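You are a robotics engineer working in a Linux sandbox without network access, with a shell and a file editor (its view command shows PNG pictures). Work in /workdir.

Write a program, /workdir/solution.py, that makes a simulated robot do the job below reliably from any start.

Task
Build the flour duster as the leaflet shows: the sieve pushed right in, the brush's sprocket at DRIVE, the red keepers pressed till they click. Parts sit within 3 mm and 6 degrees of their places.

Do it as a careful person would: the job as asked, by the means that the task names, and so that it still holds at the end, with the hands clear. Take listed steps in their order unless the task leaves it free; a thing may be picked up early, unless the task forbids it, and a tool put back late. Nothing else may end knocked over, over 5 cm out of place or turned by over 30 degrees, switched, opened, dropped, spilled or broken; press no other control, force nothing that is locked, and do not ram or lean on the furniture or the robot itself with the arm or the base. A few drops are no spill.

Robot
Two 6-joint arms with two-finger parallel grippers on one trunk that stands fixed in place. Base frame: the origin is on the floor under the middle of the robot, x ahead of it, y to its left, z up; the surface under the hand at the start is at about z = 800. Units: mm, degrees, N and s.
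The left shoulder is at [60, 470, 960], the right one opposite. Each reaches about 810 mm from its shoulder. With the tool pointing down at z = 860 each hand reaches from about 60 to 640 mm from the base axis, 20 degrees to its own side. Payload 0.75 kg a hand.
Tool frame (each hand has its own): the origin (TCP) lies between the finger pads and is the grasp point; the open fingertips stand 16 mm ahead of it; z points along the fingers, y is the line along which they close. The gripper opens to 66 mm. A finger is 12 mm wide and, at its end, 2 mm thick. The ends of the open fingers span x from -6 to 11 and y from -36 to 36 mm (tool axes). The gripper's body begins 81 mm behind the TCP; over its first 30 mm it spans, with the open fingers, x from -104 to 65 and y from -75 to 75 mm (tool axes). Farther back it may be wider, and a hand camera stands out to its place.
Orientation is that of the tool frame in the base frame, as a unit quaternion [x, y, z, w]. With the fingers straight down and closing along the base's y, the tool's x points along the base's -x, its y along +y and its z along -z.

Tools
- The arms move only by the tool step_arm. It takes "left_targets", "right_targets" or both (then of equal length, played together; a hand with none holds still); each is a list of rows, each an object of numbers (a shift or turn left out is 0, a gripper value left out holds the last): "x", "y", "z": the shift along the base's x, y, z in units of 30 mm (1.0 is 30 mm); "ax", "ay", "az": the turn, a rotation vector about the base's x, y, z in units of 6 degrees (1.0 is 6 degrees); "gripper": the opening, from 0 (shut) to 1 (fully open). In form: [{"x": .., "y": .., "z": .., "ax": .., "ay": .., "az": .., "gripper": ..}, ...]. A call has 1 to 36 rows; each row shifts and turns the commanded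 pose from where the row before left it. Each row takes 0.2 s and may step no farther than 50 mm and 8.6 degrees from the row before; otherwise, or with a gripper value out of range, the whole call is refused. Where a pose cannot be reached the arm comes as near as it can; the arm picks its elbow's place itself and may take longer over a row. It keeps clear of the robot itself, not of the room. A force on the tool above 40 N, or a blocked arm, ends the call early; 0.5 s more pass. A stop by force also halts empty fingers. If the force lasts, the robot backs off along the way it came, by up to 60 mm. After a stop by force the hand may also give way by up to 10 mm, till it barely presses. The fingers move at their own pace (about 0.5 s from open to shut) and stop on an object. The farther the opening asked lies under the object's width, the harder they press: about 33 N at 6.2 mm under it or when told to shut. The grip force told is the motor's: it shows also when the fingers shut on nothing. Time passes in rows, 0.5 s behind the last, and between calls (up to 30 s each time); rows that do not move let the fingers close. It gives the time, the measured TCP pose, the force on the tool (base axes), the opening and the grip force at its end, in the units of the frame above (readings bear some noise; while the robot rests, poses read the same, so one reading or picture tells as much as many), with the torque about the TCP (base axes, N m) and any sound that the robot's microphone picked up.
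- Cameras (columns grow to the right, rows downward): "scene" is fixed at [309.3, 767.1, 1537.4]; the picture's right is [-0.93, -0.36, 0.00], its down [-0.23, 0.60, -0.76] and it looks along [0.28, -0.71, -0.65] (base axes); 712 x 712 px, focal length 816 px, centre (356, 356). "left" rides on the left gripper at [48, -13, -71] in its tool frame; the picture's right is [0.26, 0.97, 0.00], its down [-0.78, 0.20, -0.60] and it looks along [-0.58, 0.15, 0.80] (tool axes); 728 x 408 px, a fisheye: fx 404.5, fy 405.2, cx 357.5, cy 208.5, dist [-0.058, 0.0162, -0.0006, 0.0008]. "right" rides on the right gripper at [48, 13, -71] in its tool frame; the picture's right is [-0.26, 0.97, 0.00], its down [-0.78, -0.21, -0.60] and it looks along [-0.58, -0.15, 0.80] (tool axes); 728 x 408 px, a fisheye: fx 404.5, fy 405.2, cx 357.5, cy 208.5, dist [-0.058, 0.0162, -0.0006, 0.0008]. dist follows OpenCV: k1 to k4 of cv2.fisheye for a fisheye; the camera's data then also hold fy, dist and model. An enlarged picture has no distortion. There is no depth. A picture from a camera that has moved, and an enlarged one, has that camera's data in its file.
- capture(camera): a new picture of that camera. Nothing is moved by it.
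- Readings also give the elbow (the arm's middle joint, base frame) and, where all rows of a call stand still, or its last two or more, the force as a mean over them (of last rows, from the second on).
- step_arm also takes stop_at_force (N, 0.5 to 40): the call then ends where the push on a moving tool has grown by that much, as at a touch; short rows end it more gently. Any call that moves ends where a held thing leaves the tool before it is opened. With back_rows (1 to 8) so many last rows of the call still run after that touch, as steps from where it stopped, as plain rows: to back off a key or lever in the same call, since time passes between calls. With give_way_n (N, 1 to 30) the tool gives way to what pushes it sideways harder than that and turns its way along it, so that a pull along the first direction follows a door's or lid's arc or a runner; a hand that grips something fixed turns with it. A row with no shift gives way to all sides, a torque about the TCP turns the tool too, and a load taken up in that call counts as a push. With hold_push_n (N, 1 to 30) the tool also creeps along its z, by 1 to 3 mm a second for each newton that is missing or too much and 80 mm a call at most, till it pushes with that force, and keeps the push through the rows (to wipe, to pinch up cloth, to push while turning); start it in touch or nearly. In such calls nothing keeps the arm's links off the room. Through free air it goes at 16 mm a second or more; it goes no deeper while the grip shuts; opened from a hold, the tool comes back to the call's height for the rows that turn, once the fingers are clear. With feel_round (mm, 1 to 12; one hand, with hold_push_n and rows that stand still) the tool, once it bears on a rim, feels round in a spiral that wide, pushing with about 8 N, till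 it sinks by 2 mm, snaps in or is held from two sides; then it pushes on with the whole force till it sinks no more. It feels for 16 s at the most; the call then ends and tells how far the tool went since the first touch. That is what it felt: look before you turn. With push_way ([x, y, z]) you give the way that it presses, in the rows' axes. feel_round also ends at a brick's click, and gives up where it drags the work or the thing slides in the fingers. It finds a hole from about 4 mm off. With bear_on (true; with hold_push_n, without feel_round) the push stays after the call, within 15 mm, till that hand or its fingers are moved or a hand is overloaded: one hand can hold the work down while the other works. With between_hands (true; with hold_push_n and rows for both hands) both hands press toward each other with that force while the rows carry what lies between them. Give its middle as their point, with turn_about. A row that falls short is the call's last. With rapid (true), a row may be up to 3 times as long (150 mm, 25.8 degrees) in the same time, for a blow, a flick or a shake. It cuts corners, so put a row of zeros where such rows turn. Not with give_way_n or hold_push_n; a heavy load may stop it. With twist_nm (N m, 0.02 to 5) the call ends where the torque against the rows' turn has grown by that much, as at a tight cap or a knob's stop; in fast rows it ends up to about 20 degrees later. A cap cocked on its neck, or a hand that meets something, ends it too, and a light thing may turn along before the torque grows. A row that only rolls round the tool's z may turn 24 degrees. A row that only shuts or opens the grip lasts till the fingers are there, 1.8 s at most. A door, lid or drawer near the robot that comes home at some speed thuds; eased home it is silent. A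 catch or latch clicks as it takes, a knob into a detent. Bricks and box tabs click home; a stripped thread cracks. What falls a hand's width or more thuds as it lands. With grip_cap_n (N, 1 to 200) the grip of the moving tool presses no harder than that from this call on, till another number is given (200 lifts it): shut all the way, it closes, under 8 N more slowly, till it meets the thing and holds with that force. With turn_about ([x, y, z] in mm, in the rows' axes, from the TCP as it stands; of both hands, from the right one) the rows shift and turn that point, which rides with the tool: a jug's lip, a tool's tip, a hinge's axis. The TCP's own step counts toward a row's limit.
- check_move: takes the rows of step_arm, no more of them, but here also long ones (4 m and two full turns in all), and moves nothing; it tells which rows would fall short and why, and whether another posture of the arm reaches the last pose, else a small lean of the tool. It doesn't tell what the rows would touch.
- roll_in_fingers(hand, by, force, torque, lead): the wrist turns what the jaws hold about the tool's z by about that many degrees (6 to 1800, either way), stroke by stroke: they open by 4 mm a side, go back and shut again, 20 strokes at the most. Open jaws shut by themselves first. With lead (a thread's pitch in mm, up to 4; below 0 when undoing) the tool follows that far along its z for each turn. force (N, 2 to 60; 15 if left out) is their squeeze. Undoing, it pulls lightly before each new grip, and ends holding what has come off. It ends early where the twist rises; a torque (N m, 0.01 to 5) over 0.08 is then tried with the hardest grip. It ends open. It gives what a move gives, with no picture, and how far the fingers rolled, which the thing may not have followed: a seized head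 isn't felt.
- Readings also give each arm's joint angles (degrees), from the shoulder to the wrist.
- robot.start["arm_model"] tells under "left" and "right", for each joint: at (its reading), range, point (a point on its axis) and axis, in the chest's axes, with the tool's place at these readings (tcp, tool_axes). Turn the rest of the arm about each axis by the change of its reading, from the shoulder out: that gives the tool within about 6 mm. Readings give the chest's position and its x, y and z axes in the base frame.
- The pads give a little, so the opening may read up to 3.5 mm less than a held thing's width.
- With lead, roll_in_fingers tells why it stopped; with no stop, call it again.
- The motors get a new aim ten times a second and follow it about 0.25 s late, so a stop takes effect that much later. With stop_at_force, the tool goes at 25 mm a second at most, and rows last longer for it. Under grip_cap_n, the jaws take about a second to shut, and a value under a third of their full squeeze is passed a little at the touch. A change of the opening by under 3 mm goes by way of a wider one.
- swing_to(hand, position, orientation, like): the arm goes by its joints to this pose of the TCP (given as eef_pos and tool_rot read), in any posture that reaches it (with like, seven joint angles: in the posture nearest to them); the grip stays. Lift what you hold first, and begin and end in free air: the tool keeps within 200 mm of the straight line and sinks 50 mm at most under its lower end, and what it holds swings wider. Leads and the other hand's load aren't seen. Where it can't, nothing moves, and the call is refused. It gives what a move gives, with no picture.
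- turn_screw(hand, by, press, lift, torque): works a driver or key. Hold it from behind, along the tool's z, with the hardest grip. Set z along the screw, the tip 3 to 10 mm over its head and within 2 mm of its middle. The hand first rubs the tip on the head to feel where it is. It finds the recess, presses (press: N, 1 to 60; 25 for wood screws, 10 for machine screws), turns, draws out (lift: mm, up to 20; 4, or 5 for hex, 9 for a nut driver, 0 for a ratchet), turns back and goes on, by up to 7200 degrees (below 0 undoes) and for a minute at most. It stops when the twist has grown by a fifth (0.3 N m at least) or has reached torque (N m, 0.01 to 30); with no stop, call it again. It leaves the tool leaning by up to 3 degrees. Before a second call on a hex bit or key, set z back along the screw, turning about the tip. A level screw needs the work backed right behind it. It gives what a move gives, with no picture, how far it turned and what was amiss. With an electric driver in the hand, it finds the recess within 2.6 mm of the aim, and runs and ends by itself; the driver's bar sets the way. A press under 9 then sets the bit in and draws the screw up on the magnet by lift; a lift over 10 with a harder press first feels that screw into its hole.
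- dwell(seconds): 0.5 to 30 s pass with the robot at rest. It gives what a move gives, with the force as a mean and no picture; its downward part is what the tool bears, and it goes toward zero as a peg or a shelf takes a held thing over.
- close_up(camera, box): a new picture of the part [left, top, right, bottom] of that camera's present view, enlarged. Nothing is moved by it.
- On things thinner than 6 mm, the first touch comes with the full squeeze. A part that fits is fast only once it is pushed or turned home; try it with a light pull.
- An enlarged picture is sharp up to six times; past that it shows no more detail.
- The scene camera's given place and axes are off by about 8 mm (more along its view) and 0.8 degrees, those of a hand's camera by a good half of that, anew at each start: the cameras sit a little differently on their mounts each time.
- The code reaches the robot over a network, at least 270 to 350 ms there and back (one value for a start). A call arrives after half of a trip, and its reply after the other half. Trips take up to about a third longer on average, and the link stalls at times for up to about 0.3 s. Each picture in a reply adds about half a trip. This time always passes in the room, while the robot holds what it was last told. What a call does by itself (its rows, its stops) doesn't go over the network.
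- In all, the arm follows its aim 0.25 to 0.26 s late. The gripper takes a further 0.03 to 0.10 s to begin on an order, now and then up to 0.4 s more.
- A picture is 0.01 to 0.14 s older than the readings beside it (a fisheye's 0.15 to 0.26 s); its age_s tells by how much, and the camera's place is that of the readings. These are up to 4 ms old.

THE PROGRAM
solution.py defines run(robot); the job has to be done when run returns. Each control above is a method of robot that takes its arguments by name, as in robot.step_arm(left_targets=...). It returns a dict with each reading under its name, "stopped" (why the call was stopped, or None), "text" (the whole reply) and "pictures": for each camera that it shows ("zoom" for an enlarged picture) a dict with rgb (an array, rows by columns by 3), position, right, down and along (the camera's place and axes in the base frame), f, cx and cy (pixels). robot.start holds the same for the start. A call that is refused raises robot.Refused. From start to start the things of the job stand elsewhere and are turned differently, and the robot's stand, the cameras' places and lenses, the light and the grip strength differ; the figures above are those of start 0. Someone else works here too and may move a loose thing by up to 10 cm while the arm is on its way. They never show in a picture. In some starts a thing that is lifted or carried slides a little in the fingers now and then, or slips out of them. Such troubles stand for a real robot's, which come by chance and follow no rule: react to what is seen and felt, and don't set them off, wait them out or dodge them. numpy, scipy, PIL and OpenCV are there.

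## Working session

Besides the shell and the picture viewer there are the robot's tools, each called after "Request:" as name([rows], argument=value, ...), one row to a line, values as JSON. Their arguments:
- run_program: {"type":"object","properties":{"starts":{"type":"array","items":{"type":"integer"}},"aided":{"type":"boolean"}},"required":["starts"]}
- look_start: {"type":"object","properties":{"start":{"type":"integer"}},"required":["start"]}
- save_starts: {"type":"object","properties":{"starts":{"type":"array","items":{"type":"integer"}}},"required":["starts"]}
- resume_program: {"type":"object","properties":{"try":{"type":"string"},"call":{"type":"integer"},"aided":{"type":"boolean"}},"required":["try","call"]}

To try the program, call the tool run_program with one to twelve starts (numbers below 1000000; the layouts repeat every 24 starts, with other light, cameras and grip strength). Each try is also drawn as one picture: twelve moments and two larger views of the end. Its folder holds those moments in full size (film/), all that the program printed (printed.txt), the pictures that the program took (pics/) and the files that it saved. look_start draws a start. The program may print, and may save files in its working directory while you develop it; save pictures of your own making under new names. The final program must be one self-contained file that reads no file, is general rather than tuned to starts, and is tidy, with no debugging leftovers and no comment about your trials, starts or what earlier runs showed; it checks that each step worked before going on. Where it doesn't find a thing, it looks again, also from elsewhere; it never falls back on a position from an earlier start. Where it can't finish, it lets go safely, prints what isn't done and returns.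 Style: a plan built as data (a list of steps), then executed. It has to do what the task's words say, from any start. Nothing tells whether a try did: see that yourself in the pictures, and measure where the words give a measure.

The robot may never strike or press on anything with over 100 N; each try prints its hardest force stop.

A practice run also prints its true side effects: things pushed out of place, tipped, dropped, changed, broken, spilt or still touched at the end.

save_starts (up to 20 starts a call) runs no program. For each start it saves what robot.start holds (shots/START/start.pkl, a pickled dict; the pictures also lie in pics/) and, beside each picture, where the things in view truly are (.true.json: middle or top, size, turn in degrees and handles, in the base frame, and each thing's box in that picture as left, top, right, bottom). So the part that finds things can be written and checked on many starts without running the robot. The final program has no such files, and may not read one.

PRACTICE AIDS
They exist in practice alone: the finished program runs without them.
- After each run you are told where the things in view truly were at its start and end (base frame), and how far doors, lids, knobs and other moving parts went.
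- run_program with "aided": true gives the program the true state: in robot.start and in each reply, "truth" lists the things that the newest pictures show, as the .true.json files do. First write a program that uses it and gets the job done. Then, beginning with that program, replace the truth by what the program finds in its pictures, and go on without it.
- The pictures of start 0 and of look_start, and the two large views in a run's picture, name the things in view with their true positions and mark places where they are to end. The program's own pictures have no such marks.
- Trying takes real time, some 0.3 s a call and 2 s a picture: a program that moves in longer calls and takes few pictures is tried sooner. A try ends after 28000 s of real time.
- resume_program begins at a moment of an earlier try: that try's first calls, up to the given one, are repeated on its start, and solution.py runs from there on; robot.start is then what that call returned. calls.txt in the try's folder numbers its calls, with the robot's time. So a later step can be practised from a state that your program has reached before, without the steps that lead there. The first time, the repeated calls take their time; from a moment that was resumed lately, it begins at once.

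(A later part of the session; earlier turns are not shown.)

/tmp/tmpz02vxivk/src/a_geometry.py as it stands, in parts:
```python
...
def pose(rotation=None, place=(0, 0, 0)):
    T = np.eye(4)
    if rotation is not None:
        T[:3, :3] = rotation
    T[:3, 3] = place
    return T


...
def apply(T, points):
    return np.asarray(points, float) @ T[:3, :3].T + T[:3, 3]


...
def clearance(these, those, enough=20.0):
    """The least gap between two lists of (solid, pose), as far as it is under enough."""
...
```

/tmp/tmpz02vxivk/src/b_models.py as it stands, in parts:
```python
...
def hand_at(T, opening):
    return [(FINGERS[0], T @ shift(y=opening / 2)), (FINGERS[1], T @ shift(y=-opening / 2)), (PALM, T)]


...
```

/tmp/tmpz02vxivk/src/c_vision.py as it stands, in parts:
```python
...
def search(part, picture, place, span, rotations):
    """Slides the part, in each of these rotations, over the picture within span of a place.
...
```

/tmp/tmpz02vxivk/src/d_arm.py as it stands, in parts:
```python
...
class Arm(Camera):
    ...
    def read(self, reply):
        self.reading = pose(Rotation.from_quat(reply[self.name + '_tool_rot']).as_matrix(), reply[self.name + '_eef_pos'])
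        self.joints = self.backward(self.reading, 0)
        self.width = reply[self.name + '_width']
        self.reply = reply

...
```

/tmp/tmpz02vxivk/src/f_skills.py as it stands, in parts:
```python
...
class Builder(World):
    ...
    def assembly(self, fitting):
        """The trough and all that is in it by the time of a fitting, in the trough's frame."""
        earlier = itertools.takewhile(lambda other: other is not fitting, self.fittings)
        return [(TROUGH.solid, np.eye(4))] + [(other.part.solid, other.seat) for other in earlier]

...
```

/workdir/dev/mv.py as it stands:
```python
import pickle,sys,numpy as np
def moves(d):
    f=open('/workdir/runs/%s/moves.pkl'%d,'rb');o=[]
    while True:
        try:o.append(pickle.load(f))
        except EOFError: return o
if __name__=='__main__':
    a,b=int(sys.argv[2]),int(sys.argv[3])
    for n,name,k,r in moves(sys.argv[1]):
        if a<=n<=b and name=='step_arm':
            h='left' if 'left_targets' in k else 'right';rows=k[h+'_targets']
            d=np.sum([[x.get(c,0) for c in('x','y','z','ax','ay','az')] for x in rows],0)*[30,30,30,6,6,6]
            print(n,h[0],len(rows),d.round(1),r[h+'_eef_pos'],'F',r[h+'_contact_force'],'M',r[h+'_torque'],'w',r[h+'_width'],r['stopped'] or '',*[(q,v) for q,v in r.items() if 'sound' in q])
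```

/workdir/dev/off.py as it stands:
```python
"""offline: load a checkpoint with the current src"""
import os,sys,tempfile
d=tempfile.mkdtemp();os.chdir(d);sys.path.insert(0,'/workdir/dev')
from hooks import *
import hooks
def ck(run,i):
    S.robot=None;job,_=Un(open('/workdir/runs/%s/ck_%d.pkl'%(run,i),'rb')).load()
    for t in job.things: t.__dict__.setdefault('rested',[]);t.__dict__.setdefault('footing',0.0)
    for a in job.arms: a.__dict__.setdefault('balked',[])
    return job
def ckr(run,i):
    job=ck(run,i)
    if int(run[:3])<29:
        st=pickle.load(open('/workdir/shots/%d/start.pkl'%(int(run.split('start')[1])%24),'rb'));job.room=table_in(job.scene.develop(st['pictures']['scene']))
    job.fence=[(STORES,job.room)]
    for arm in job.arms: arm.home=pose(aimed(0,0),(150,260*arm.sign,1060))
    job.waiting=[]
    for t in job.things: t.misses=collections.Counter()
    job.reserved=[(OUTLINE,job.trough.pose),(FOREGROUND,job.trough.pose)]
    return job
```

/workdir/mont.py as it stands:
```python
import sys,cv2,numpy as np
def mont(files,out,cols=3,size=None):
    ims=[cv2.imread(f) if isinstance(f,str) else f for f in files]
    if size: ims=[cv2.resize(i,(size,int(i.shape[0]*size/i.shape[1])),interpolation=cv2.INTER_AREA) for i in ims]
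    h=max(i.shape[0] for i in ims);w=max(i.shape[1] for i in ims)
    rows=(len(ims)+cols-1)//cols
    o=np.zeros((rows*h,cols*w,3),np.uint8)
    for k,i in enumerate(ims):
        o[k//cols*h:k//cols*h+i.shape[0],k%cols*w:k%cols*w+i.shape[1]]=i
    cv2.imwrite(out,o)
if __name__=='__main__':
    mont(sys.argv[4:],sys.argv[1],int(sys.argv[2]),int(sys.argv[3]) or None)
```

Request:
run_program(starts=[124,125,102,105,107,112], aided=true)

```text
start 124: the program ran to its end; ended at 619 s after 286 calls; force stops 0; side effects: none; picture: runs/048_start124/film.png
truly, at the start (base frame, mm): flour duster trough middle [655.0, -67.0, 844.0], turned -104.0 degrees; sieve drawer middle [742.0, 265.0, 824.0], turned -90.0 degrees; shaft bearing middle [567.0, 353.0, 816.0], turned -171.0 degrees; shaft bearing middle [502.0, 199.0, 816.0], turned -65.0 degrees; brush roller middle [512.0, -418.0, 833.0], turned -82.0 degrees; duster lid middle [507.0, -138.0, 816.0], turned -87.0 degrees; bearing keeper middle [428.0, 134.0, 813.0], turned -180.0 degrees; bearing keeper middle [575.0, 161.0, 821.0], turned -171.0 degrees; green parts board middle [640.0, 220.0, 808.0], turned -90.0 degrees
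truly, at the end (base frame, mm): flour duster trough middle [390.0, 30.0, 844.0], turned -146.0 degrees; sieve drawer middle [376.0, 49.0, 837.0], turned -145.0 degrees; shaft bearing middle [313.0, -24.0, 851.0], turned 35.0 degrees; brush roller middle [387.0, 27.0, 856.0], turned -146.0 degrees; duster lid middle [390.0, 30.0, 896.0], turned -146.0 degrees; bearing keeper middle [468.0, 83.0, 874.0], turned -146.0 degrees; bearing keeper middle [313.0, -23.0, 874.0], turned -146.0 degrees
truly, parts that move: dial turns from 0 (shut) to 355 (open) degrees: 0 at the start, 0 to 0 on the way, 0 at the end

start 125: the program ran to its end; ended at 776 s after 347 calls; force stops 0; side effects: none; picture: runs/048_start125/film.png
truly, at the start (base frame, mm): flour duster trough middle [523.0, -130.0, 844.0], turned 9.0 degrees; sieve drawer middle [721.0, 310.0, 824.0], turned 91.0 degrees; shaft bearing middle [630.0, 380.0, 817.0], turned -23.0 degrees; shaft bearing middle [626.0, 52.0, 809.0], turned 102.0 degrees; brush roller middle [551.0, -383.0, 833.0], turned -89.0 degrees; duster lid middle [708.0, -438.0, 824.0], turned -116.0 degrees; bearing keeper middle [551.0, 257.0, 821.0], turned -148.0 degrees; bearing keeper middle [651.0, 123.0, 808.0], turned 29.0 degrees; tool box lid middle [570.0, 835.0, 975.0], turned to -0.0 degrees (shut 0.0, open 100.0); steel tool box middle [575.0, 844.0, 885.0], turned -90.0 degrees; dial middle [540.0, 500.0, 848.0], turned to 0.0 degrees (shut 0.0, open 355.0); kitchen timer middle [540.0, 500.0, 817.0], turned -90.0 degrees
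truly, at the end (base frame, mm): flour duster trough middle [390.0, 46.0, 844.0], turned -141.0 degrees; sieve drawer middle [375.0, 65.0, 837.0], turned -141.0 degrees; shaft bearing middle [464.0, 104.0, 851.0], turned -141.0 degrees; shaft bearing middle [317.0, -14.0, 851.0], turned 39.0 degrees; brush roller middle [387.0, 42.0, 856.0], turned -141.0 degrees; duster lid middle [706.0, -438.0, 824.0], turned -116.0 degrees; bearing keeper middle [463.0, 104.0, 874.0], turned -141.0 degrees; bearing keeper middle [680.0, 102.0, 808.0], turned 66.0 degrees
truly, parts that move: tool box lid turns from 0 (shut) to 100 (open) degrees: -0 at the start, -0 to -0 on the way, -0 at the end; dial turns from 0 (shut) to 355 (open) degrees: 0 at the start, 0 to 0 on the way, 0 at the end

start 102: the program ran to its end; ended at 833 s after 435 calls; force stops 0; side effects: none; picture: runs/048_start102/film.png
truly, at the start (base frame, mm): flour duster trough middle [447.0, 46.0, 844.0], turned 177.0 degrees; sieve drawer middle [671.0, 295.0, 817.0], turned -67.0 degrees; shaft bearing middle [599.0, 143.0, 809.0], turned 63.0 degrees; shaft bearing middle [465.0, 487.0, 817.0], turned -27.0 degrees; brush roller middle [529.0, -226.0, 833.0], turned -98.0 degrees; duster lid middle [692.0, -125.0, 824.0], turned 94.0 degrees; bearing keeper middle [489.0, 443.0, 821.0], turned -117.0 degrees; bearing keeper middle [534.0, 367.0, 821.0], turned 39.0 degrees; green parts board middle [588.0, 400.0, 808.0], turned -70.0 degrees; green fittings board middle [604.0, -232.0, 818.0], turned -98.0 degrees
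truly, at the end (base frame, mm): flour duster trough middle [383.0, 51.0, 844.0], turned -146.0 degrees; sieve drawer middle [390.0, 129.0, 850.0], turned -140.0 degrees; shaft bearing middle [599.0, 143.0, 809.0], turned 63.0 degrees; shaft bearing middle [465.0, 487.0, 817.0], turned -27.0 degrees; brush roller middle [529.0, -226.0, 833.0], turned -98.0 degrees; duster lid middle [692.0, -125.0, 824.0], turned 94.0 degrees; bearing keeper middle [489.0, 443.0, 821.0], turned -117.0 degrees; bearing keeper middle [535.0, 366.0, 821.0], turned 39.0 degrees
truly, parts that move: dial turns from 0 (shut) to 355 (open) degrees: 0 at the start, 0 to 0 on the way, 0 at the end

start 105: the program ran to its end; ended at 628 s after 315 calls; force stops 0; side effects: none; picture: runs/048_start105/film.png
truly, at the start (base frame, mm): flour duster trough middle [618.0, 75.0, 844.0], turned -78.0 degrees; sieve drawer middle [736.0, 466.0, 820.0], turned 121.0 degrees; shaft bearing middle [581.0, 353.0, 817.0], turned 39.0 degrees; shaft bearing middle [458.0, 184.0, 809.0], turned -180.0 degrees; brush roller middle [568.0, -225.0, 833.0], turned -89.0 degrees; duster lid middle [352.0, -134.0, 816.0], turned -77.0 degrees; bearing keeper middle [357.0, 411.0, 813.0], turned -164.0 degrees; bearing keeper middle [610.0, 410.0, 821.0], turned -24.0 degrees; green parts board middle [640.0, 370.0, 808.0], turned -90.0 degrees; dial middle [540.0, 650.0, 848.0], turned to 0.0 degrees (shut 0.0, open 355.0); kitchen timer middle [540.0, 650.0, 817.0], turned -90.0 degrees
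truly, at the end (base frame, mm): flour duster trough middle [383.0, 51.0, 844.0], turned -146.0 degrees; sieve drawer middle [370.0, 72.0, 837.0], turned -146.0 degrees; shaft bearing middle [461.0, 104.0, 851.0], turned 34.0 degrees; shaft bearing middle [305.0, -1.0, 851.0], turned -146.0 degrees; brush roller middle [379.0, 48.0, 856.0], turned -146.0 degrees; duster lid middle [383.0, 52.0, 896.0], turned -146.0 degrees; bearing keeper middle [305.0, -1.0, 874.0], turned -146.0 degrees; bearing keeper middle [461.0, 104.0, 874.0], turned -146.0 degrees
truly, parts that move: dial turns from 0 (shut) to 355 (open) degrees: 0 at the start, 0 to 0 on the way, 0 at the end

start 107: the program ran to its end; ended at 781 s after 394 calls; force stops 0; side effects: none; picture: runs/048_start107/film.png
truly, at the start (base frame, mm): flour duster trough middle [655.0, 9.0, 844.0], turned -89.0 degrees; sieve drawer middle [700.0, 339.0, 824.0], turned -84.0 degrees; shaft bearing middle [492.0, 204.0, 808.0], turned -130.0 degrees; shaft bearing middle [529.0, 114.0, 809.0], turned 122.0 degrees; brush roller middle [533.0, -331.0, 833.0], turned -74.0 degrees; duster lid middle [632.0, -305.0, 824.0], turned -95.0 degrees; bearing keeper middle [514.0, 309.0, 821.0], turned 76.0 degrees; bearing keeper middle [561.0, 213.0, 821.0], turned -52.0 degrees; tool box lid middle [570.0, 935.0, 975.0], turned to -0.0 degrees (shut 0.0, open 100.0); dial middle [540.0, 600.0, 848.0], turned to 0.0 degrees (shut 0.0, open 355.0); kitchen timer middle [540.0, 600.0, 817.0], turned -90.0 degrees; steel tool box middle [575.0, 944.0, 885.0], turned -90.0 degrees; green fittings board middle [604.0, -307.0, 818.0], turned -74.0 degrees
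truly, at the end (base frame, mm): flour duster trough middle [388.0, 46.0, 844.0], turned -144.0 degrees; sieve drawer middle [374.0, 65.0, 837.0], turned -144.0 degrees; shaft bearing middle [312.0, -10.0, 851.0], turned -144.0 degrees; shaft bearing middle [463.0, 102.0, 851.0], turned -143.0 degrees; brush roller middle [384.0, 43.0, 856.0], turned -144.0 degrees; duster lid middle [387.0, 46.0, 896.0], turned -144.0 degrees; bearing keeper middle [311.0, -9.0, 874.0], turned -144.0 degrees; bearing keeper middle [464.0, 101.0, 874.0], turned -144.0 degrees
truly, parts that move: tool box lid turns from 0 (shut) to 100 (open) degrees: -0 at the start, -0 to -0 on the way, -0 at the end; dial turns from 0 (shut) to 355 (open) degrees: 0 at the start, 0 to 0 on the way, 0 at the end

start 112: the program ran to its end; ended at 772 s after 373 calls; force stops 0; side effects: none; picture: runs/048_start112/film.png
truly, at the start (base frame, mm): flour duster trough middle [684.0, 75.0, 844.0], turned 156.0 degrees; sieve drawer middle [543.0, 498.0, 814.0], turned -172.0 degrees; shaft bearing middle [499.0, 98.0, 809.0], turned 20.0 degrees; shaft bearing middle [585.0, 213.0, 809.0], turned 25.0 degrees; brush roller middle [571.0, -262.0, 833.0], turned -82.0 degrees; duster lid middle [742.0, -301.0, 824.0], turned -96.0 degrees; bearing keeper middle [634.0, 386.0, 821.0], turned 99.0 degrees; bearing keeper middle [502.0, 181.0, 813.0], turned -115.0 degrees; dial middle [590.0, 650.0, 848.0], turned to 0.0 degrees (shut 0.0, open 355.0); kitchen timer middle [590.0, 650.0, 817.0], turned -90.0 degrees; tool box lid middle [620.0, 985.0, 975.0], turned to -0.0 degrees (shut 0.0, open 100.0); steel tool box middle [625.0, 994.0, 885.0], turned -90.0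 degrees
truly, at the end (base frame, mm): flour duster trough middle [415.0, 32.0, 844.0], turned -144.0 degrees; sieve drawer middle [402.0, 52.0, 837.0], turned -144.0 degrees; shaft bearing middle [492.0, 88.0, 851.0], turned 36.0 degrees; shaft bearing middle [339.0, -22.0, 851.0], turned 36.0 degrees; brush roller middle [412.0, 31.0, 856.0], turned -144.0 degrees; duster lid middle [416.0, 33.0, 896.0], turned 36.0 degrees; bearing keeper middle [339.0, -22.0, 874.0], turned 36.0 degrees; bearing keeper middle [492.0, 87.0, 874.0], turned -144.0 degrees
truly, parts that move: dial turns from 0 (shut) to 355 (open) degrees: 0 at the start, 0 to 0 on the way, 0 at the end; tool box lid turns from 0 (shut) to 100 (open) degrees: -0 at the start, -0 to -0 on the way, -0 at the end
```

```bash
cd /workdir; for r in runs/048_*; do echo $r $(grep -c "SOUND snap" $r/trace.txt) snaps; grep -E "CLINGING|PRINT|Error|FLIP|FORCED|PRESS AGAIN|set_down keeper|step 14" $r/trace.txt | cut -c1-140 | head -14; done
```

```text
runs/048_start102 0 snaps
[67 144s] PRINT push the sieve in: the left arm did not get there: stopped in row 26 (left hand): the held thing left the tool; the commande
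[100 204s] PRINT push the sieve in: the sieve is nowhere to be seen
[133 266s] PRINT push the sieve in: the sieve is nowhere to be seen
[166 327s] PRINT push the sieve in: the sieve is nowhere to be seen
[200 390s] PRINT push the sieve in: the sieve is nowhere to be seen
[233 452s] PRINT push the sieve in: the sieve is nowhere to be seen
[266 514s] PRINT push the sieve in: the sieve is nowhere to be seen
[299 577s] PRINT push the sieve in: the sieve is nowhere to be seen
[332 639s] PRINT push the sieve in: the sieve is nowhere to be seen
[366 703s] PRINT push the sieve in: the sieve is nowhere to be seen
[399 764s] PRINT push the sieve in: the sieve is nowhere to be seen
[432 826s] PRINT push the sieve in: the sieve is nowhere to be seen
[434 829s] PRINT Not done: push the sieve in
runs/048_start105 2 snaps
[145 288s] PRINT seat the bearing opposite DRIVE: the bearing has shifted in the fingers
[236 471s] FORCED DROP ('keeper', (-20, -100, 20))
[241 481s] PRINT click in the keeper opposite DRIVE: forced drop
[315 628s] == step 14 end
runs/048_start107 2 snaps
[151 299s] PRESS AGAIN
[282 564s] FORCED DROP ('keeper', (-70, 0, 10))
[287 573s] PRINT click in the keeper opposite DRIVE: forced drop
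[328 648s] set_down keeper (440.0 210.0 0.0 y-90.0 t0.0) q [-35.  31.  91.   0.  58.  55.]
[394 781s] == step 14 end
runs/048_start112 2 snaps
[124 248s] PRINT seat the bearing opposite DRIVE: the bearing has shifted in the fingers
[204 408s] PRINT lay the brush in: the brush has shifted in the fingers
[230 465s] PRINT lay the brush in: the brush has shifted in the fingers
[282 588s] FORCED DROP ('keeper', (0, -90, -10))
[287 598s] PRINT click in the keeper opposite DRIVE: forced drop
[373 772s] == step 14 end
runs/048_start124 2 snaps
[148 329s] PRINT seat the bearing at DRIVE: the bearing has shifted in the fingers
[286 618s] == step 14 end
runs/048_start125 1 snaps
[34 73s]   way_up 0.45 FLIP
[160 333s] PRINT seat the bearing at DRIVE: the bearing has shifted in the fingers
[247 512s]   way_up 0.83 FLIP
[256 529s] PRINT click in the keeper at DRIVE: the fingers missed the keeper
[264 548s] PRINT click in the keeper at DRIVE: no hand can take the keeper
[272 571s] PRINT click in the keeper at DRIVE: no hand can take the keeper
[280 593s] PRINT click in the keeper at DRIVE: no hand can take the keeper
[288 615s] PRINT click in the keeper at DRIVE: no hand can take the keeper
[296 637s] PRINT click in the keeper at DRIVE: no hand can take the keeper
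[304 659s] PRINT click in the keeper at DRIVE: no hand can take the keeper
[312 681s] PRINT click in the keeper at DRIVE: no hand can take the keeper
[320 702s] PRINT click in the keeper at DRIVE: no hand can take the keeper
[328 724s] PRINT click in the keeper at DRIVE: no hand can take the keeper
[336 745s] PRINT click in the keeper at DRIVE: no hand can take the keeper
```

```bash
cd /workdir; t(){ grep -v "== step" runs/$1/trace.txt | awk -F'[][ ]' -v a=$2 -v b=$3 '$2>=a && $2<=b' | cut -c1-175; }; t 048_start125 245 264; echo; t 048_start105 134 146; echo;  t 048_start124 138 149; echo; t 048_start102 58 80; grep -c "bearing has shifted" runs/04[03]*/printed.txt runs/038*/printed.txt runs/037*/trace.txt| grep -v ":0"
```

```text
[245 508s] trough by left 0.60 moved [ 0.3  0.3  0.1 -0.1  0.  -0.2] (384.1 44.7 0.2 y-141.1 t0.2) err [-5.9 -1.4  0.2] y-0 tilt 0
[245 508s]   ray [-0.06, 0.53, -0.84]
[245 508s] INSPECT keeper left 0.67 [ 0.2 -0.   0.5  0.  -0.1  0.1] err [-5.6 -0.5  0.9] y0 tilt 0
[245 508s]   ray [-0.06, 0.53, -0.84]
[245 508s]   MISFIT [0.5 0.2] [ 0.2 -0.   0.5  0.  -0.1  0.1]
[247 512s]   way_up 0.83 FLIP
[247 512s] spot keeper left 1.88 (639.6 135.2 9.3 y86.0 t90.3) err [-5.6 -0.   1.3] y57 tilt 90 1.1s
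[247 512s] move_aside 1.7s
[247 512s] take keeper left w32 pad [ 0.   0.  13.5] tilt 37 q [-24.  60.  45. -31.  49.  56.]
[249 519s] refine keeper edges 0.54 rating 1.83 (639.4 134.5 9.2 y55.5 t90.1) moved 0.7 0.2 err [-5.8 -0.7  1.2] y26 tilt 90
[249 519s]   way_up 1.20 
[251 522s]   push lag [-5.1 -4.6 -7.9] F [-14.2, 7.6, 6.8] w 47.3
[253 525s]   reach 2 [ 3.8 -7.7  6.6] (1.3, 2)
[256 529s] PRINT click in the keeper at DRIVE: the fingers missed the keeper
[261 540s] spot trough right 2.15 (385.9 48.6 1.2 y-141.1 t0.4) err [-4.1  2.3  1.2] y-0 tilt 0 0.6s
[264 548s]   way_up 1.20 
[264 548s] spot keeper left 1.79 (680.4 114.7 9.3 y60.7 t90.2) err [-6.   0.8  1.3] y-5 tilt 90 1.2s
[264 548s] move_aside 2.3s
[264 548s] FREE UP keeper
[264 548s] PRINT click in the keeper at DRIVE: no hand can take the keeper

[134 265s] trough by right 0.49 moved [ 0.1  0.1 -0.   0.   0.  -0. ] (383.1 50.2 0.5 y-146.6 t0.1) err [ 0.2 -0.7  0.5] y-1 tilt 0
[134 265s]   ray [-0.81, -0.21, -0.55]
[134 265s] INSPECT sieve right 0.66 [-1.8 -0.5  1.1 -0.3 -0.1  0.2] err [1.4 0.4 1. ] y-0 tilt 0
[134 265s]   ray [-0.81, -0.21, -0.55]
[134 265s]   MISFIT [0.4 2.1] [-1.8 -0.5  1.1 -0.3 -0.1  0.2]
[137 273s] spot bearing left 1.97 (583.5 350.7 8.9 y38.4 t0.3) err [ 2.5 -2.3  1. ] y-1 tilt 0 0.8s
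[137 273s] take bearing left w15 pad [0.  0.  7.5] tilt 15 q [ -9.  38.  80. -13.  52.  50.]
[139 278s] refine bearing edges 0.66 rating 2.09 (583.6 349.3 9.6 y38.7 t0.3) moved 1.5 0.6 err [ 2.6 -3.7  1.7] y-0 tilt 0
[141 281s]   push lag [ 0.1 -0.9  0.8] F [-9.2, 1.4, 2.0] w 31.0
[142 283s]   took w 13.8
[143 284s] insert bearing q [-41.  34.  79.  -5.  52.  18.]
[145 288s] trough by left 0.47 moved [ 1.7  1.5 -0.6 -0.   0.2  0.4] (383.3 48.0 -0.4 y-146.2 t0.1) err [ 0.2 -3.  -0.4] y-0 tilt 0
[145 288s] hold bearing True 0.59 w13.8 moved [-0.9 -0.3 -0.5  0.1 -0.   0. ] err [ 0.1 -3.1  0.6] y-1 tilt 0
[145 288s]   ray [-0.1, 0.68, -0.73]
[145 288s] PRINT seat the bearing opposite DRIVE: the bearing has shifted in the fingers

[138 303s] trough by left 0.46 moved [ 0.2  2.7 -0.1  0.1  0.1 -0.5] (393.2 24.7 -0.6 y-146.3 t0.2) err [ 2.2 -4.1 -0.6] y-1 tilt 0
[138 303s]   ray [-0.13, 0.52, -0.84]
[138 303s] INSPECT bearing left 0.53 [-0.1  0.5 -0.1  1.  -0.3 -0.3] err [ 3.7 -6.2 -0.5] y-1 tilt 0
[138 303s]   ray [-0.13, 0.52, -0.84]
[138 303s]   MISFIT [-0.1  0.7] [-0.1  0.5 -0.1  1.  -0.3 -0.3]
[140 309s] spot bearing left 2.01 (511.0 194.3 7.7 y113.3 t24.6) err [ 5.3 -4.6 -0. ] y-2 tilt 25 1.1s
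[140 309s] take bearing left w15 pad [0.  0.  9.3] tilt 13 q [-32.  34.  86.  -1.  46. 125.]
[142 317s] refine bearing edges 0.66 rating 2.08 (509.5 193.6 6.5 y113.4 t24.4) moved 2.1 0.3 err [ 3.8 -5.2 -1.2] y-2 tilt 25
[144 321s]   push lag [ 0.1 -0.4  1.8] F [-7.9, 4.8, 1.9] w 30.7
[145 322s]   took w 14.8
[146 323s] insert bearing q [-63.  37.  75.   2.  53.  -8.]
[148 329s] trough by left 0.67 moved [-0.4  0.3  1.3 -0.1 -0.1 -0.1] (393.4 24.5 0.5 y-146.4 t0.3) err [ 2.5 -4.4  0.5] y-1 tilt 0
[148 329s] hold bearing True 0.55 w14.8 moved [-1.8  0.8  1.5  0.2  2.   0.1] err [ 1.7 -2.7  2.6] y-1 tilt 4
[148 329s]   ray [-0.2, 0.67, -0.71]
[148 329s] PRINT seat the bearing at DRIVE: the bearing has shifted in the fingers

[58 126s] refine sieve edges 0.53 rating 1.85 (674.1 296.9 8.7 y-65.8 t7.1) moved 0.7 0.8 err [ 3.4  1.1 -1.4] y1 tilt 6
[61 131s]   reach 2 [-0.9 -0.3 -2.5] (2,)
[62 132s]   push lag [ 0.6  0.3 -4.7] F [-12.1, 5.4, 1.3] w 48.0
[64 135s]   reach 2 [-3.3 -0.2 -5. ] (1.3, 2)
[65 137s]   took w 31.5
[66 138s] insert sieve q [-51.  21. 109.  -4.  28.   9.]
[67 144s] STOPPED stopped in row 26 (left hand): the held thing left the tool; the commanded pose is now the measured one
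[67 144s] PRINT push the sieve in: the left arm did not get there: stopped in row 26 (left hand): the held thing left the tool; the commanded pose is now the measured one
[71 148s] spot trough left 1.20 (386.8 51.7 0.2 y-146.1 t0.5) err [4.1 0.7 0.2] y-0 tilt 0 0.6s
[76 155s] spot sieve left 1.09 (396.3 122.4 26.1 y-134.8 t7.2) err [  6.8  -7.3 -16.9] y5 tilt 60 0.4s
[77 155s] spot sieve left 0.61 (723.5 -125.8 13.5 y-112.5 t0.0) err [ 333.5 -254.8  -29.5] y28 tilt 60 0.2s
runs/040_start121/printed.txt:1
runs/037_start47/trace.txt:1
```

```bash
cd /workdir; ls runs/048_start102/film runs/048_start102/pics | grep -v json | head -60 | tr '\n' ' '; ls runs/048_start125/fits | grep "^2[456]" | tr '\n' ' '
```

```text
runs/048_start102/film: 00_0s.png 01_35s.png 02_80s.png 03_114s.png 04_171s.png 05_243s.png 06_357s.png 07_463s.png 08_554s.png 09_620s.png 10_754s.png 11_833s.png  runs/048_start102/pics: 000_left.png 000_right.png 000_scene.png 002_left.png 005_right.png 009_scene.png 010_zoom.png 011_zoom.png 014_left.png 017_zoom.png 020_zoom.png 022_zoom.png 026_right.png 029_zoom.png 032_zoom.png 034_zoom.png 038_scene.png 040_right.png 043_scene.png 044_scene.png 045_zoom.png 046_zoom.png 047_zoom.png 048_zoom.png 049_zoom.png 051_zoom.png 052_zoom.png 055_left.png 070_zoom.png 073_zoom.png 075_left.png 091_zoom.png 094_scene.png 096_left.png 097_zoom.png 098_zoom.png 102_right.png 104_right.png 108_left.png 110_left.png 111_zoom.png 114_left.png 117_right.png 121_left.png 122_zoom.png 245_inspect.jpg 245_inspect.pkl 245_lineup.jpg 245_lineup.pkl 247_spot_keeper.jpg 247_spot_keeper.pkl 249_refine_keeper.jpg 249_refine_keeper.pkl 261_spot_trough.jpg 261_spot_trough.pkl 264_spot_keeper.jpg 264_spot_keeper.pkl 269_spot_trough.jpg 269_spot_trough.pkl 
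```

```bash
cd /workdir; python - <<'E'
import cv2,sys
from mont import mont
a=cv2.imread('runs/048_start102/pics/094_scene.png')[200:480,200:560]
mont([cv2.resize(a,None,fx=2,fy=2,interpolation=cv2.INTER_CUBIC),'runs/048_start102/pics/091_zoom.png','runs/048_start102/pics/096_left.png','runs/048_start125/fits/247_spot_keeper.jpg','runs/048_start125/fits/249_refine_keeper.jpg','runs/048_start125/fits/264_spot_keeper.jpg'],'v/a.png',3,560)
E
python dev/mv.py 048_start125 248 256
```

```text
248 l 12 [ 34.   -2.7 -48.6 -12.1  -8.9 -34.3] [634.6, 144.0, 845.0] F [1.8, -0.2, 2.8] M [0.13, 0.16, -0.13] w 47.5 
250 l 3 [  8.7 -11.4  -8.7   0.7  -1.8   0.1] [640.7, 134.3, 831.8] F [-13.0, 6.1, 2.1] M [-0.02, 0.15, -0.06] w 47.5 
251 l 4 [  4.1 -12.  -15.2  -0.2   0.3   0.2] [651.2, 126.6, 825.3] F [-14.2, 7.6, 6.8] M [0.01, -0.25, 0.22] w 47.3 
252 l 2 [-5.1 -4.8 -8.4  0.2  0.8 -0.9] [651.5, 126.6, 825.0] F [-12.5, 7.8, 10.5] M [0.1, -0.32, 0.25] w 47.3 
253 l 2 [ -6.4  -3.7 -11.4   0.6   1.   -0.2] [652.5, 126.0, 824.4] F [-0.9, 3.3, 16.3] M [0.24, 0.03, 0.05] w 47.2 
254 l 1 [0 0 0 0 0 0] [650.5, 123.3, 817.2] F [5.3, -0.6, 9.5] M [0.09, -0.06, 0.01] w 0.0 
255 l 1 [0 0 0 0 0 0] [646.0, 117.0, 816.9] F [8.8, -2.2, 12.5] M [-0.06, 0.51, -0.38] w 47.0 
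256 l 4 [-4.7 20.7 44.2 -0.6 -1.3  0.1] [626.9, 130.4, 823.6] F [15.7, -8.4, -4.8] M [0.06, 0.08, -0.1] w 47.7 
```

View /workdir/v/a.png

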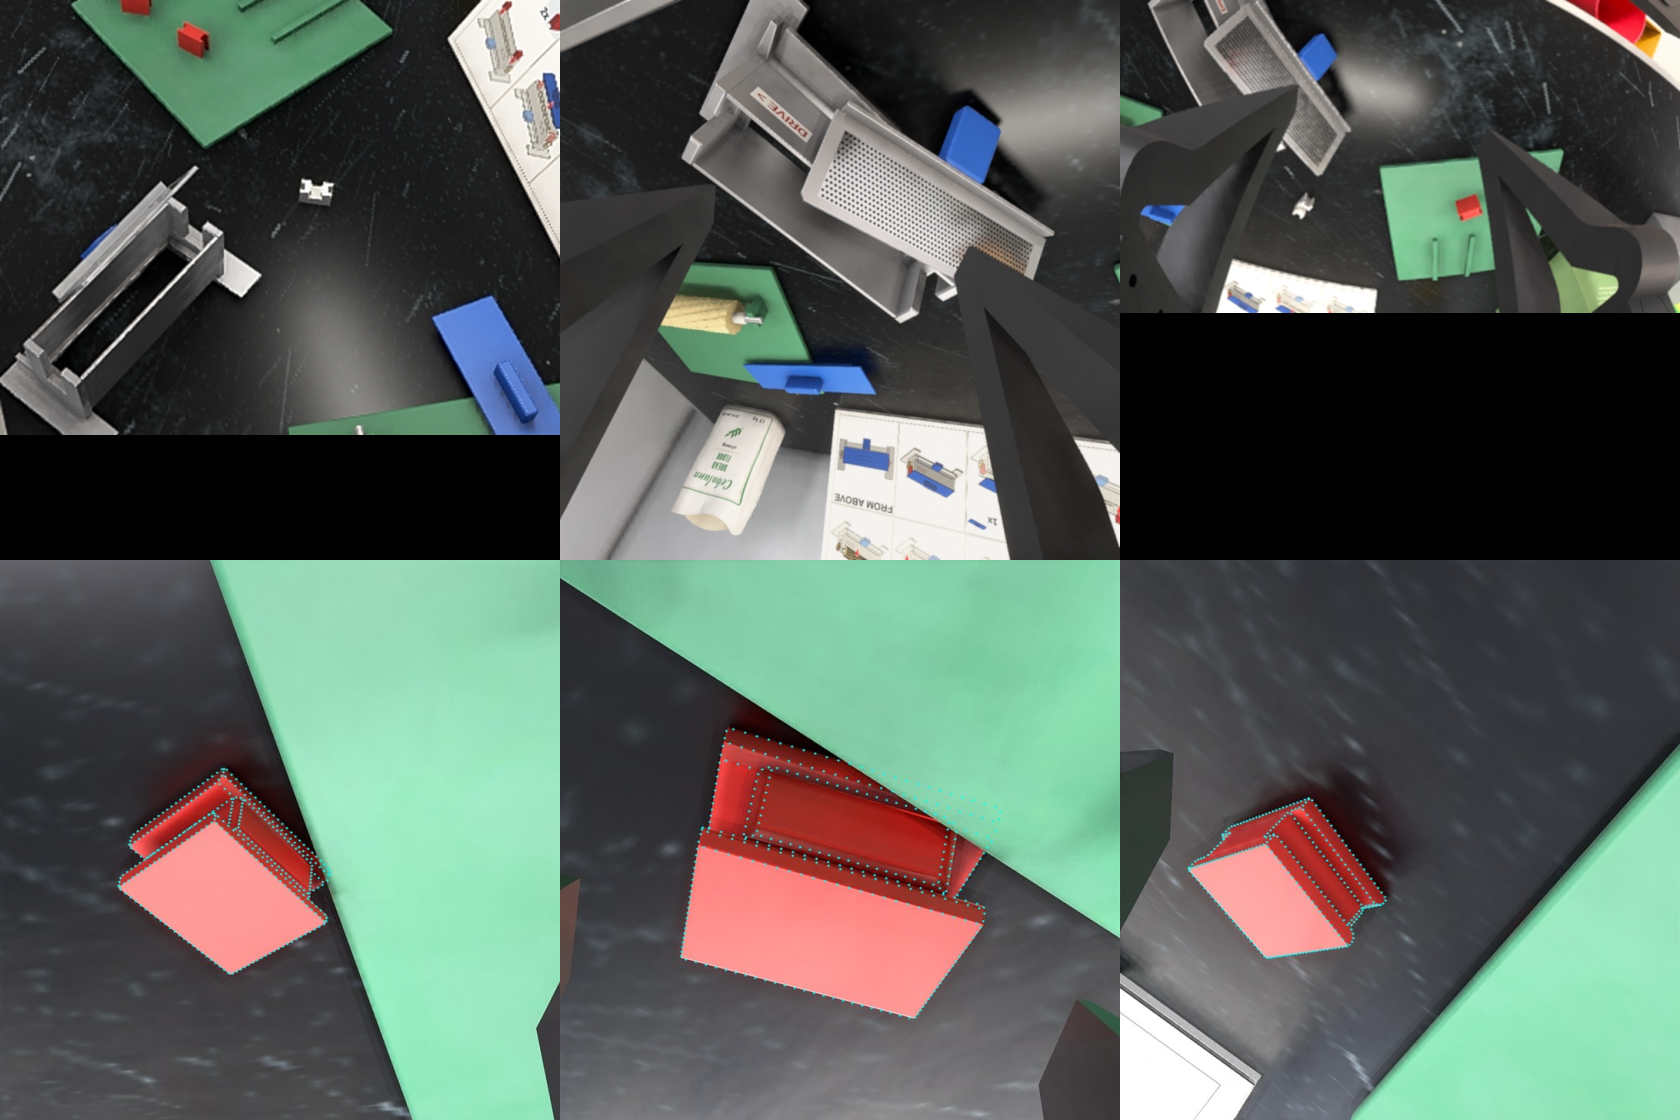

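```bash
cd /workdir; cat > dev/t57.py <<'E'
from off import *
import re
job=ck('048_start125',10)
f=BEARINGS_IN[0];seen=set()
for g in BEARING.grips:
    if g.width<20 and g.pose[2,2]<-0.85:
        c=clearance(hand_at(f.seat@g.pose,g.width+2.5),job.assembly(f),9)
        print('z%.1f t%.0f c%.1f'%(apply(g.pose,PAD)[2],np.degrees(np.arcsin(g.pose[2,0])),c),end=' | ') if g.pose[0,1]>0 else 0
print()
rows=[]
for fn in glob.glob('/workdir/runs/0[34]*/trace.txt'):
    L=open(fn).read().split('\n');cur=None
    for l in L:
        if '] take ' in l: cur=[l.split('] ')[1][:70],None,None]
        elif cur and 'push lag' in l: cur[1]=l.split('push lag')[1];cur[2]=None
        elif cur and '(1.3, 2)' in l: cur[2]=np.array(re.search(r'reach \d \[(.*?)\]',l).group(1).split(),float)
        elif cur and ('took w' in l or 'PRINT' in l):
            rows.append((fn.split('/')[3],cur[0],cur[2] if cur[2] is not None else np.zeros(3),l.split('] ')[1][-30:]));cur=None
for nm in ('bearing','keeper','sieve','brush','lid','trough'):
    R=[r for r in rows if r[1].startswith('take '+nm)];e=np.array([np.hypot(r[2][0],r[2][2]) for r in R]);print(nm,len(R),np.percentile(e,[50,90,97,100]))
    for i in np.argsort(-e)[:6 if nm in('bearing','keeper') else 2]: print('   ',*R[i])
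E
cd dev; python t57.py
```

```text
z7.5 t-30 c-7.6 | z7.5 t-22 c-4.2 | z7.5 t-15 c1.5 | z7.5 t-7 c4.4 | z7.5 t0 c4.6 | z7.5 t7 c0.2 | z7.5 t15 c-3.7 | z7.5 t22 c-6.2 | z7.5 t30 c-7.6 | z9.3 t-30 c-6.0 | z9.3 t-22 c-3.0 | z9.3 t-15 c2.9 | z9.3 t-7 c4.4 | z9.3 t0 c4.4 | z9.3 t7 c1.1 | z9.3 t15 c-2.2 | z9.3 t22 c-4.5 | z9.3 t30 c-6.0 | z15.0 t-30 c-1.4 | z15.0 t-22 c0.6 | z15.0 t-15 c4.6 | z15.0 t-7 c5.3 | z15.0 t0 c5.3 | z15.0 t7 c3.0 | z15.0 t15 c-1.6 | z15.0 t22 c-1.9 | z15.0 t30 c-1.2 | 
bearing 236 [0.  1.4 2.  4.6]
    046_start124 take bearing left w32 pad [0.  0.  9.3 [ 3.3  1.7 -3.2]   took w 31.1
    046_start110 take bearing left w32 pad [0.  0.  9.3 [-0.9  0.4  2.6]   took w 31.4
    046_start101 take bearing left w32 pad [0.  0.  9.3 [0.  0.3 2.2]   took w 31.4
    046_start101 take bearing left w32 pad [0.  0.  9.3 [ 0.5 -0.6  2.1]   took w 31.4
    033_start30 take bearing left w15 pad [0.  0.  7.5 [ 2.1 -0.3 -0.3]   took w 14.3
    046_start110 take bearing left w32 pad [0.  0.  9.3 [-0.3 -0.3  2.1]   took w 31.5
keeper 116 [0.  1.6 2.2 7.6]
    048_start125 take keeper left w32 pad [ 0.   0.  13.5 [ 3.8 -7.7  6.6]  the fingers missed the keeper
    030_start7 take keeper left w15 pad [ 0.   0.  22.5 [-0.8  0.9 -2.4]   took w 14.2
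    048_start105 take keeper left w15 pad [ 0.   0.  22.5 [-1.1 -0.6 -2.1]   took w 13.8
    031_start23 take keeper left w15 pad [ 0.   0.  22.5 [ 0.2 -0.2 -2.3]   took w 14.1
    044_start125 take keeper left w32 pad [ 0.   0.  13.5 [1.7 0.4 1. ]   took w 31.1
    031_start7 take keeper left w15 pad [ 0.   0.  22.5 [ 0.2  0.7 -1.9]   took w 14.1
sieve 113 [0.4 2.1 3.7 6. ]
    048_start102 take sieve left w32 pad [  0. -38.   9. [-3.3 -0.2 -5. ]   took w 31.5
    033_start35 take sieve left w32 pad [  0. -38.   9. [-3.3 -0.4 -4. ]   took w 31.4
brush 54 [0.8 2.2 2.9 3.5]
    037_start41 take brush right w41 pad [0. 0. 0. [-1.4  0.2 -3.2]   took w 39.6
    033_start33 take brush right w41 pad [0. 0. 0. [-2.  -1.  -2.8]   took w 39.6
lid 58 [0.5 1.7 2.3 3.7]
    037_start45 take lid right w54 pad [ 0.   0.  19.5 [3.  1.3 2.1]   took w 55.2
    037_start37 take lid left w14 pad [ 0.   0.  19.5 [-0.2 -1.  -2.4]   took w 13.4
trough 95 [0.5 1.9 4.2 9.4]
    031_start21 take trough left w3 pad [35.  29.5 79.  [-5.9  1.3 -7.3]   took w 2.7
    037_start44 take trough right w62 pad [40.  0. 79. [-2.1  0.2 -4.2]   took w 61.8
```

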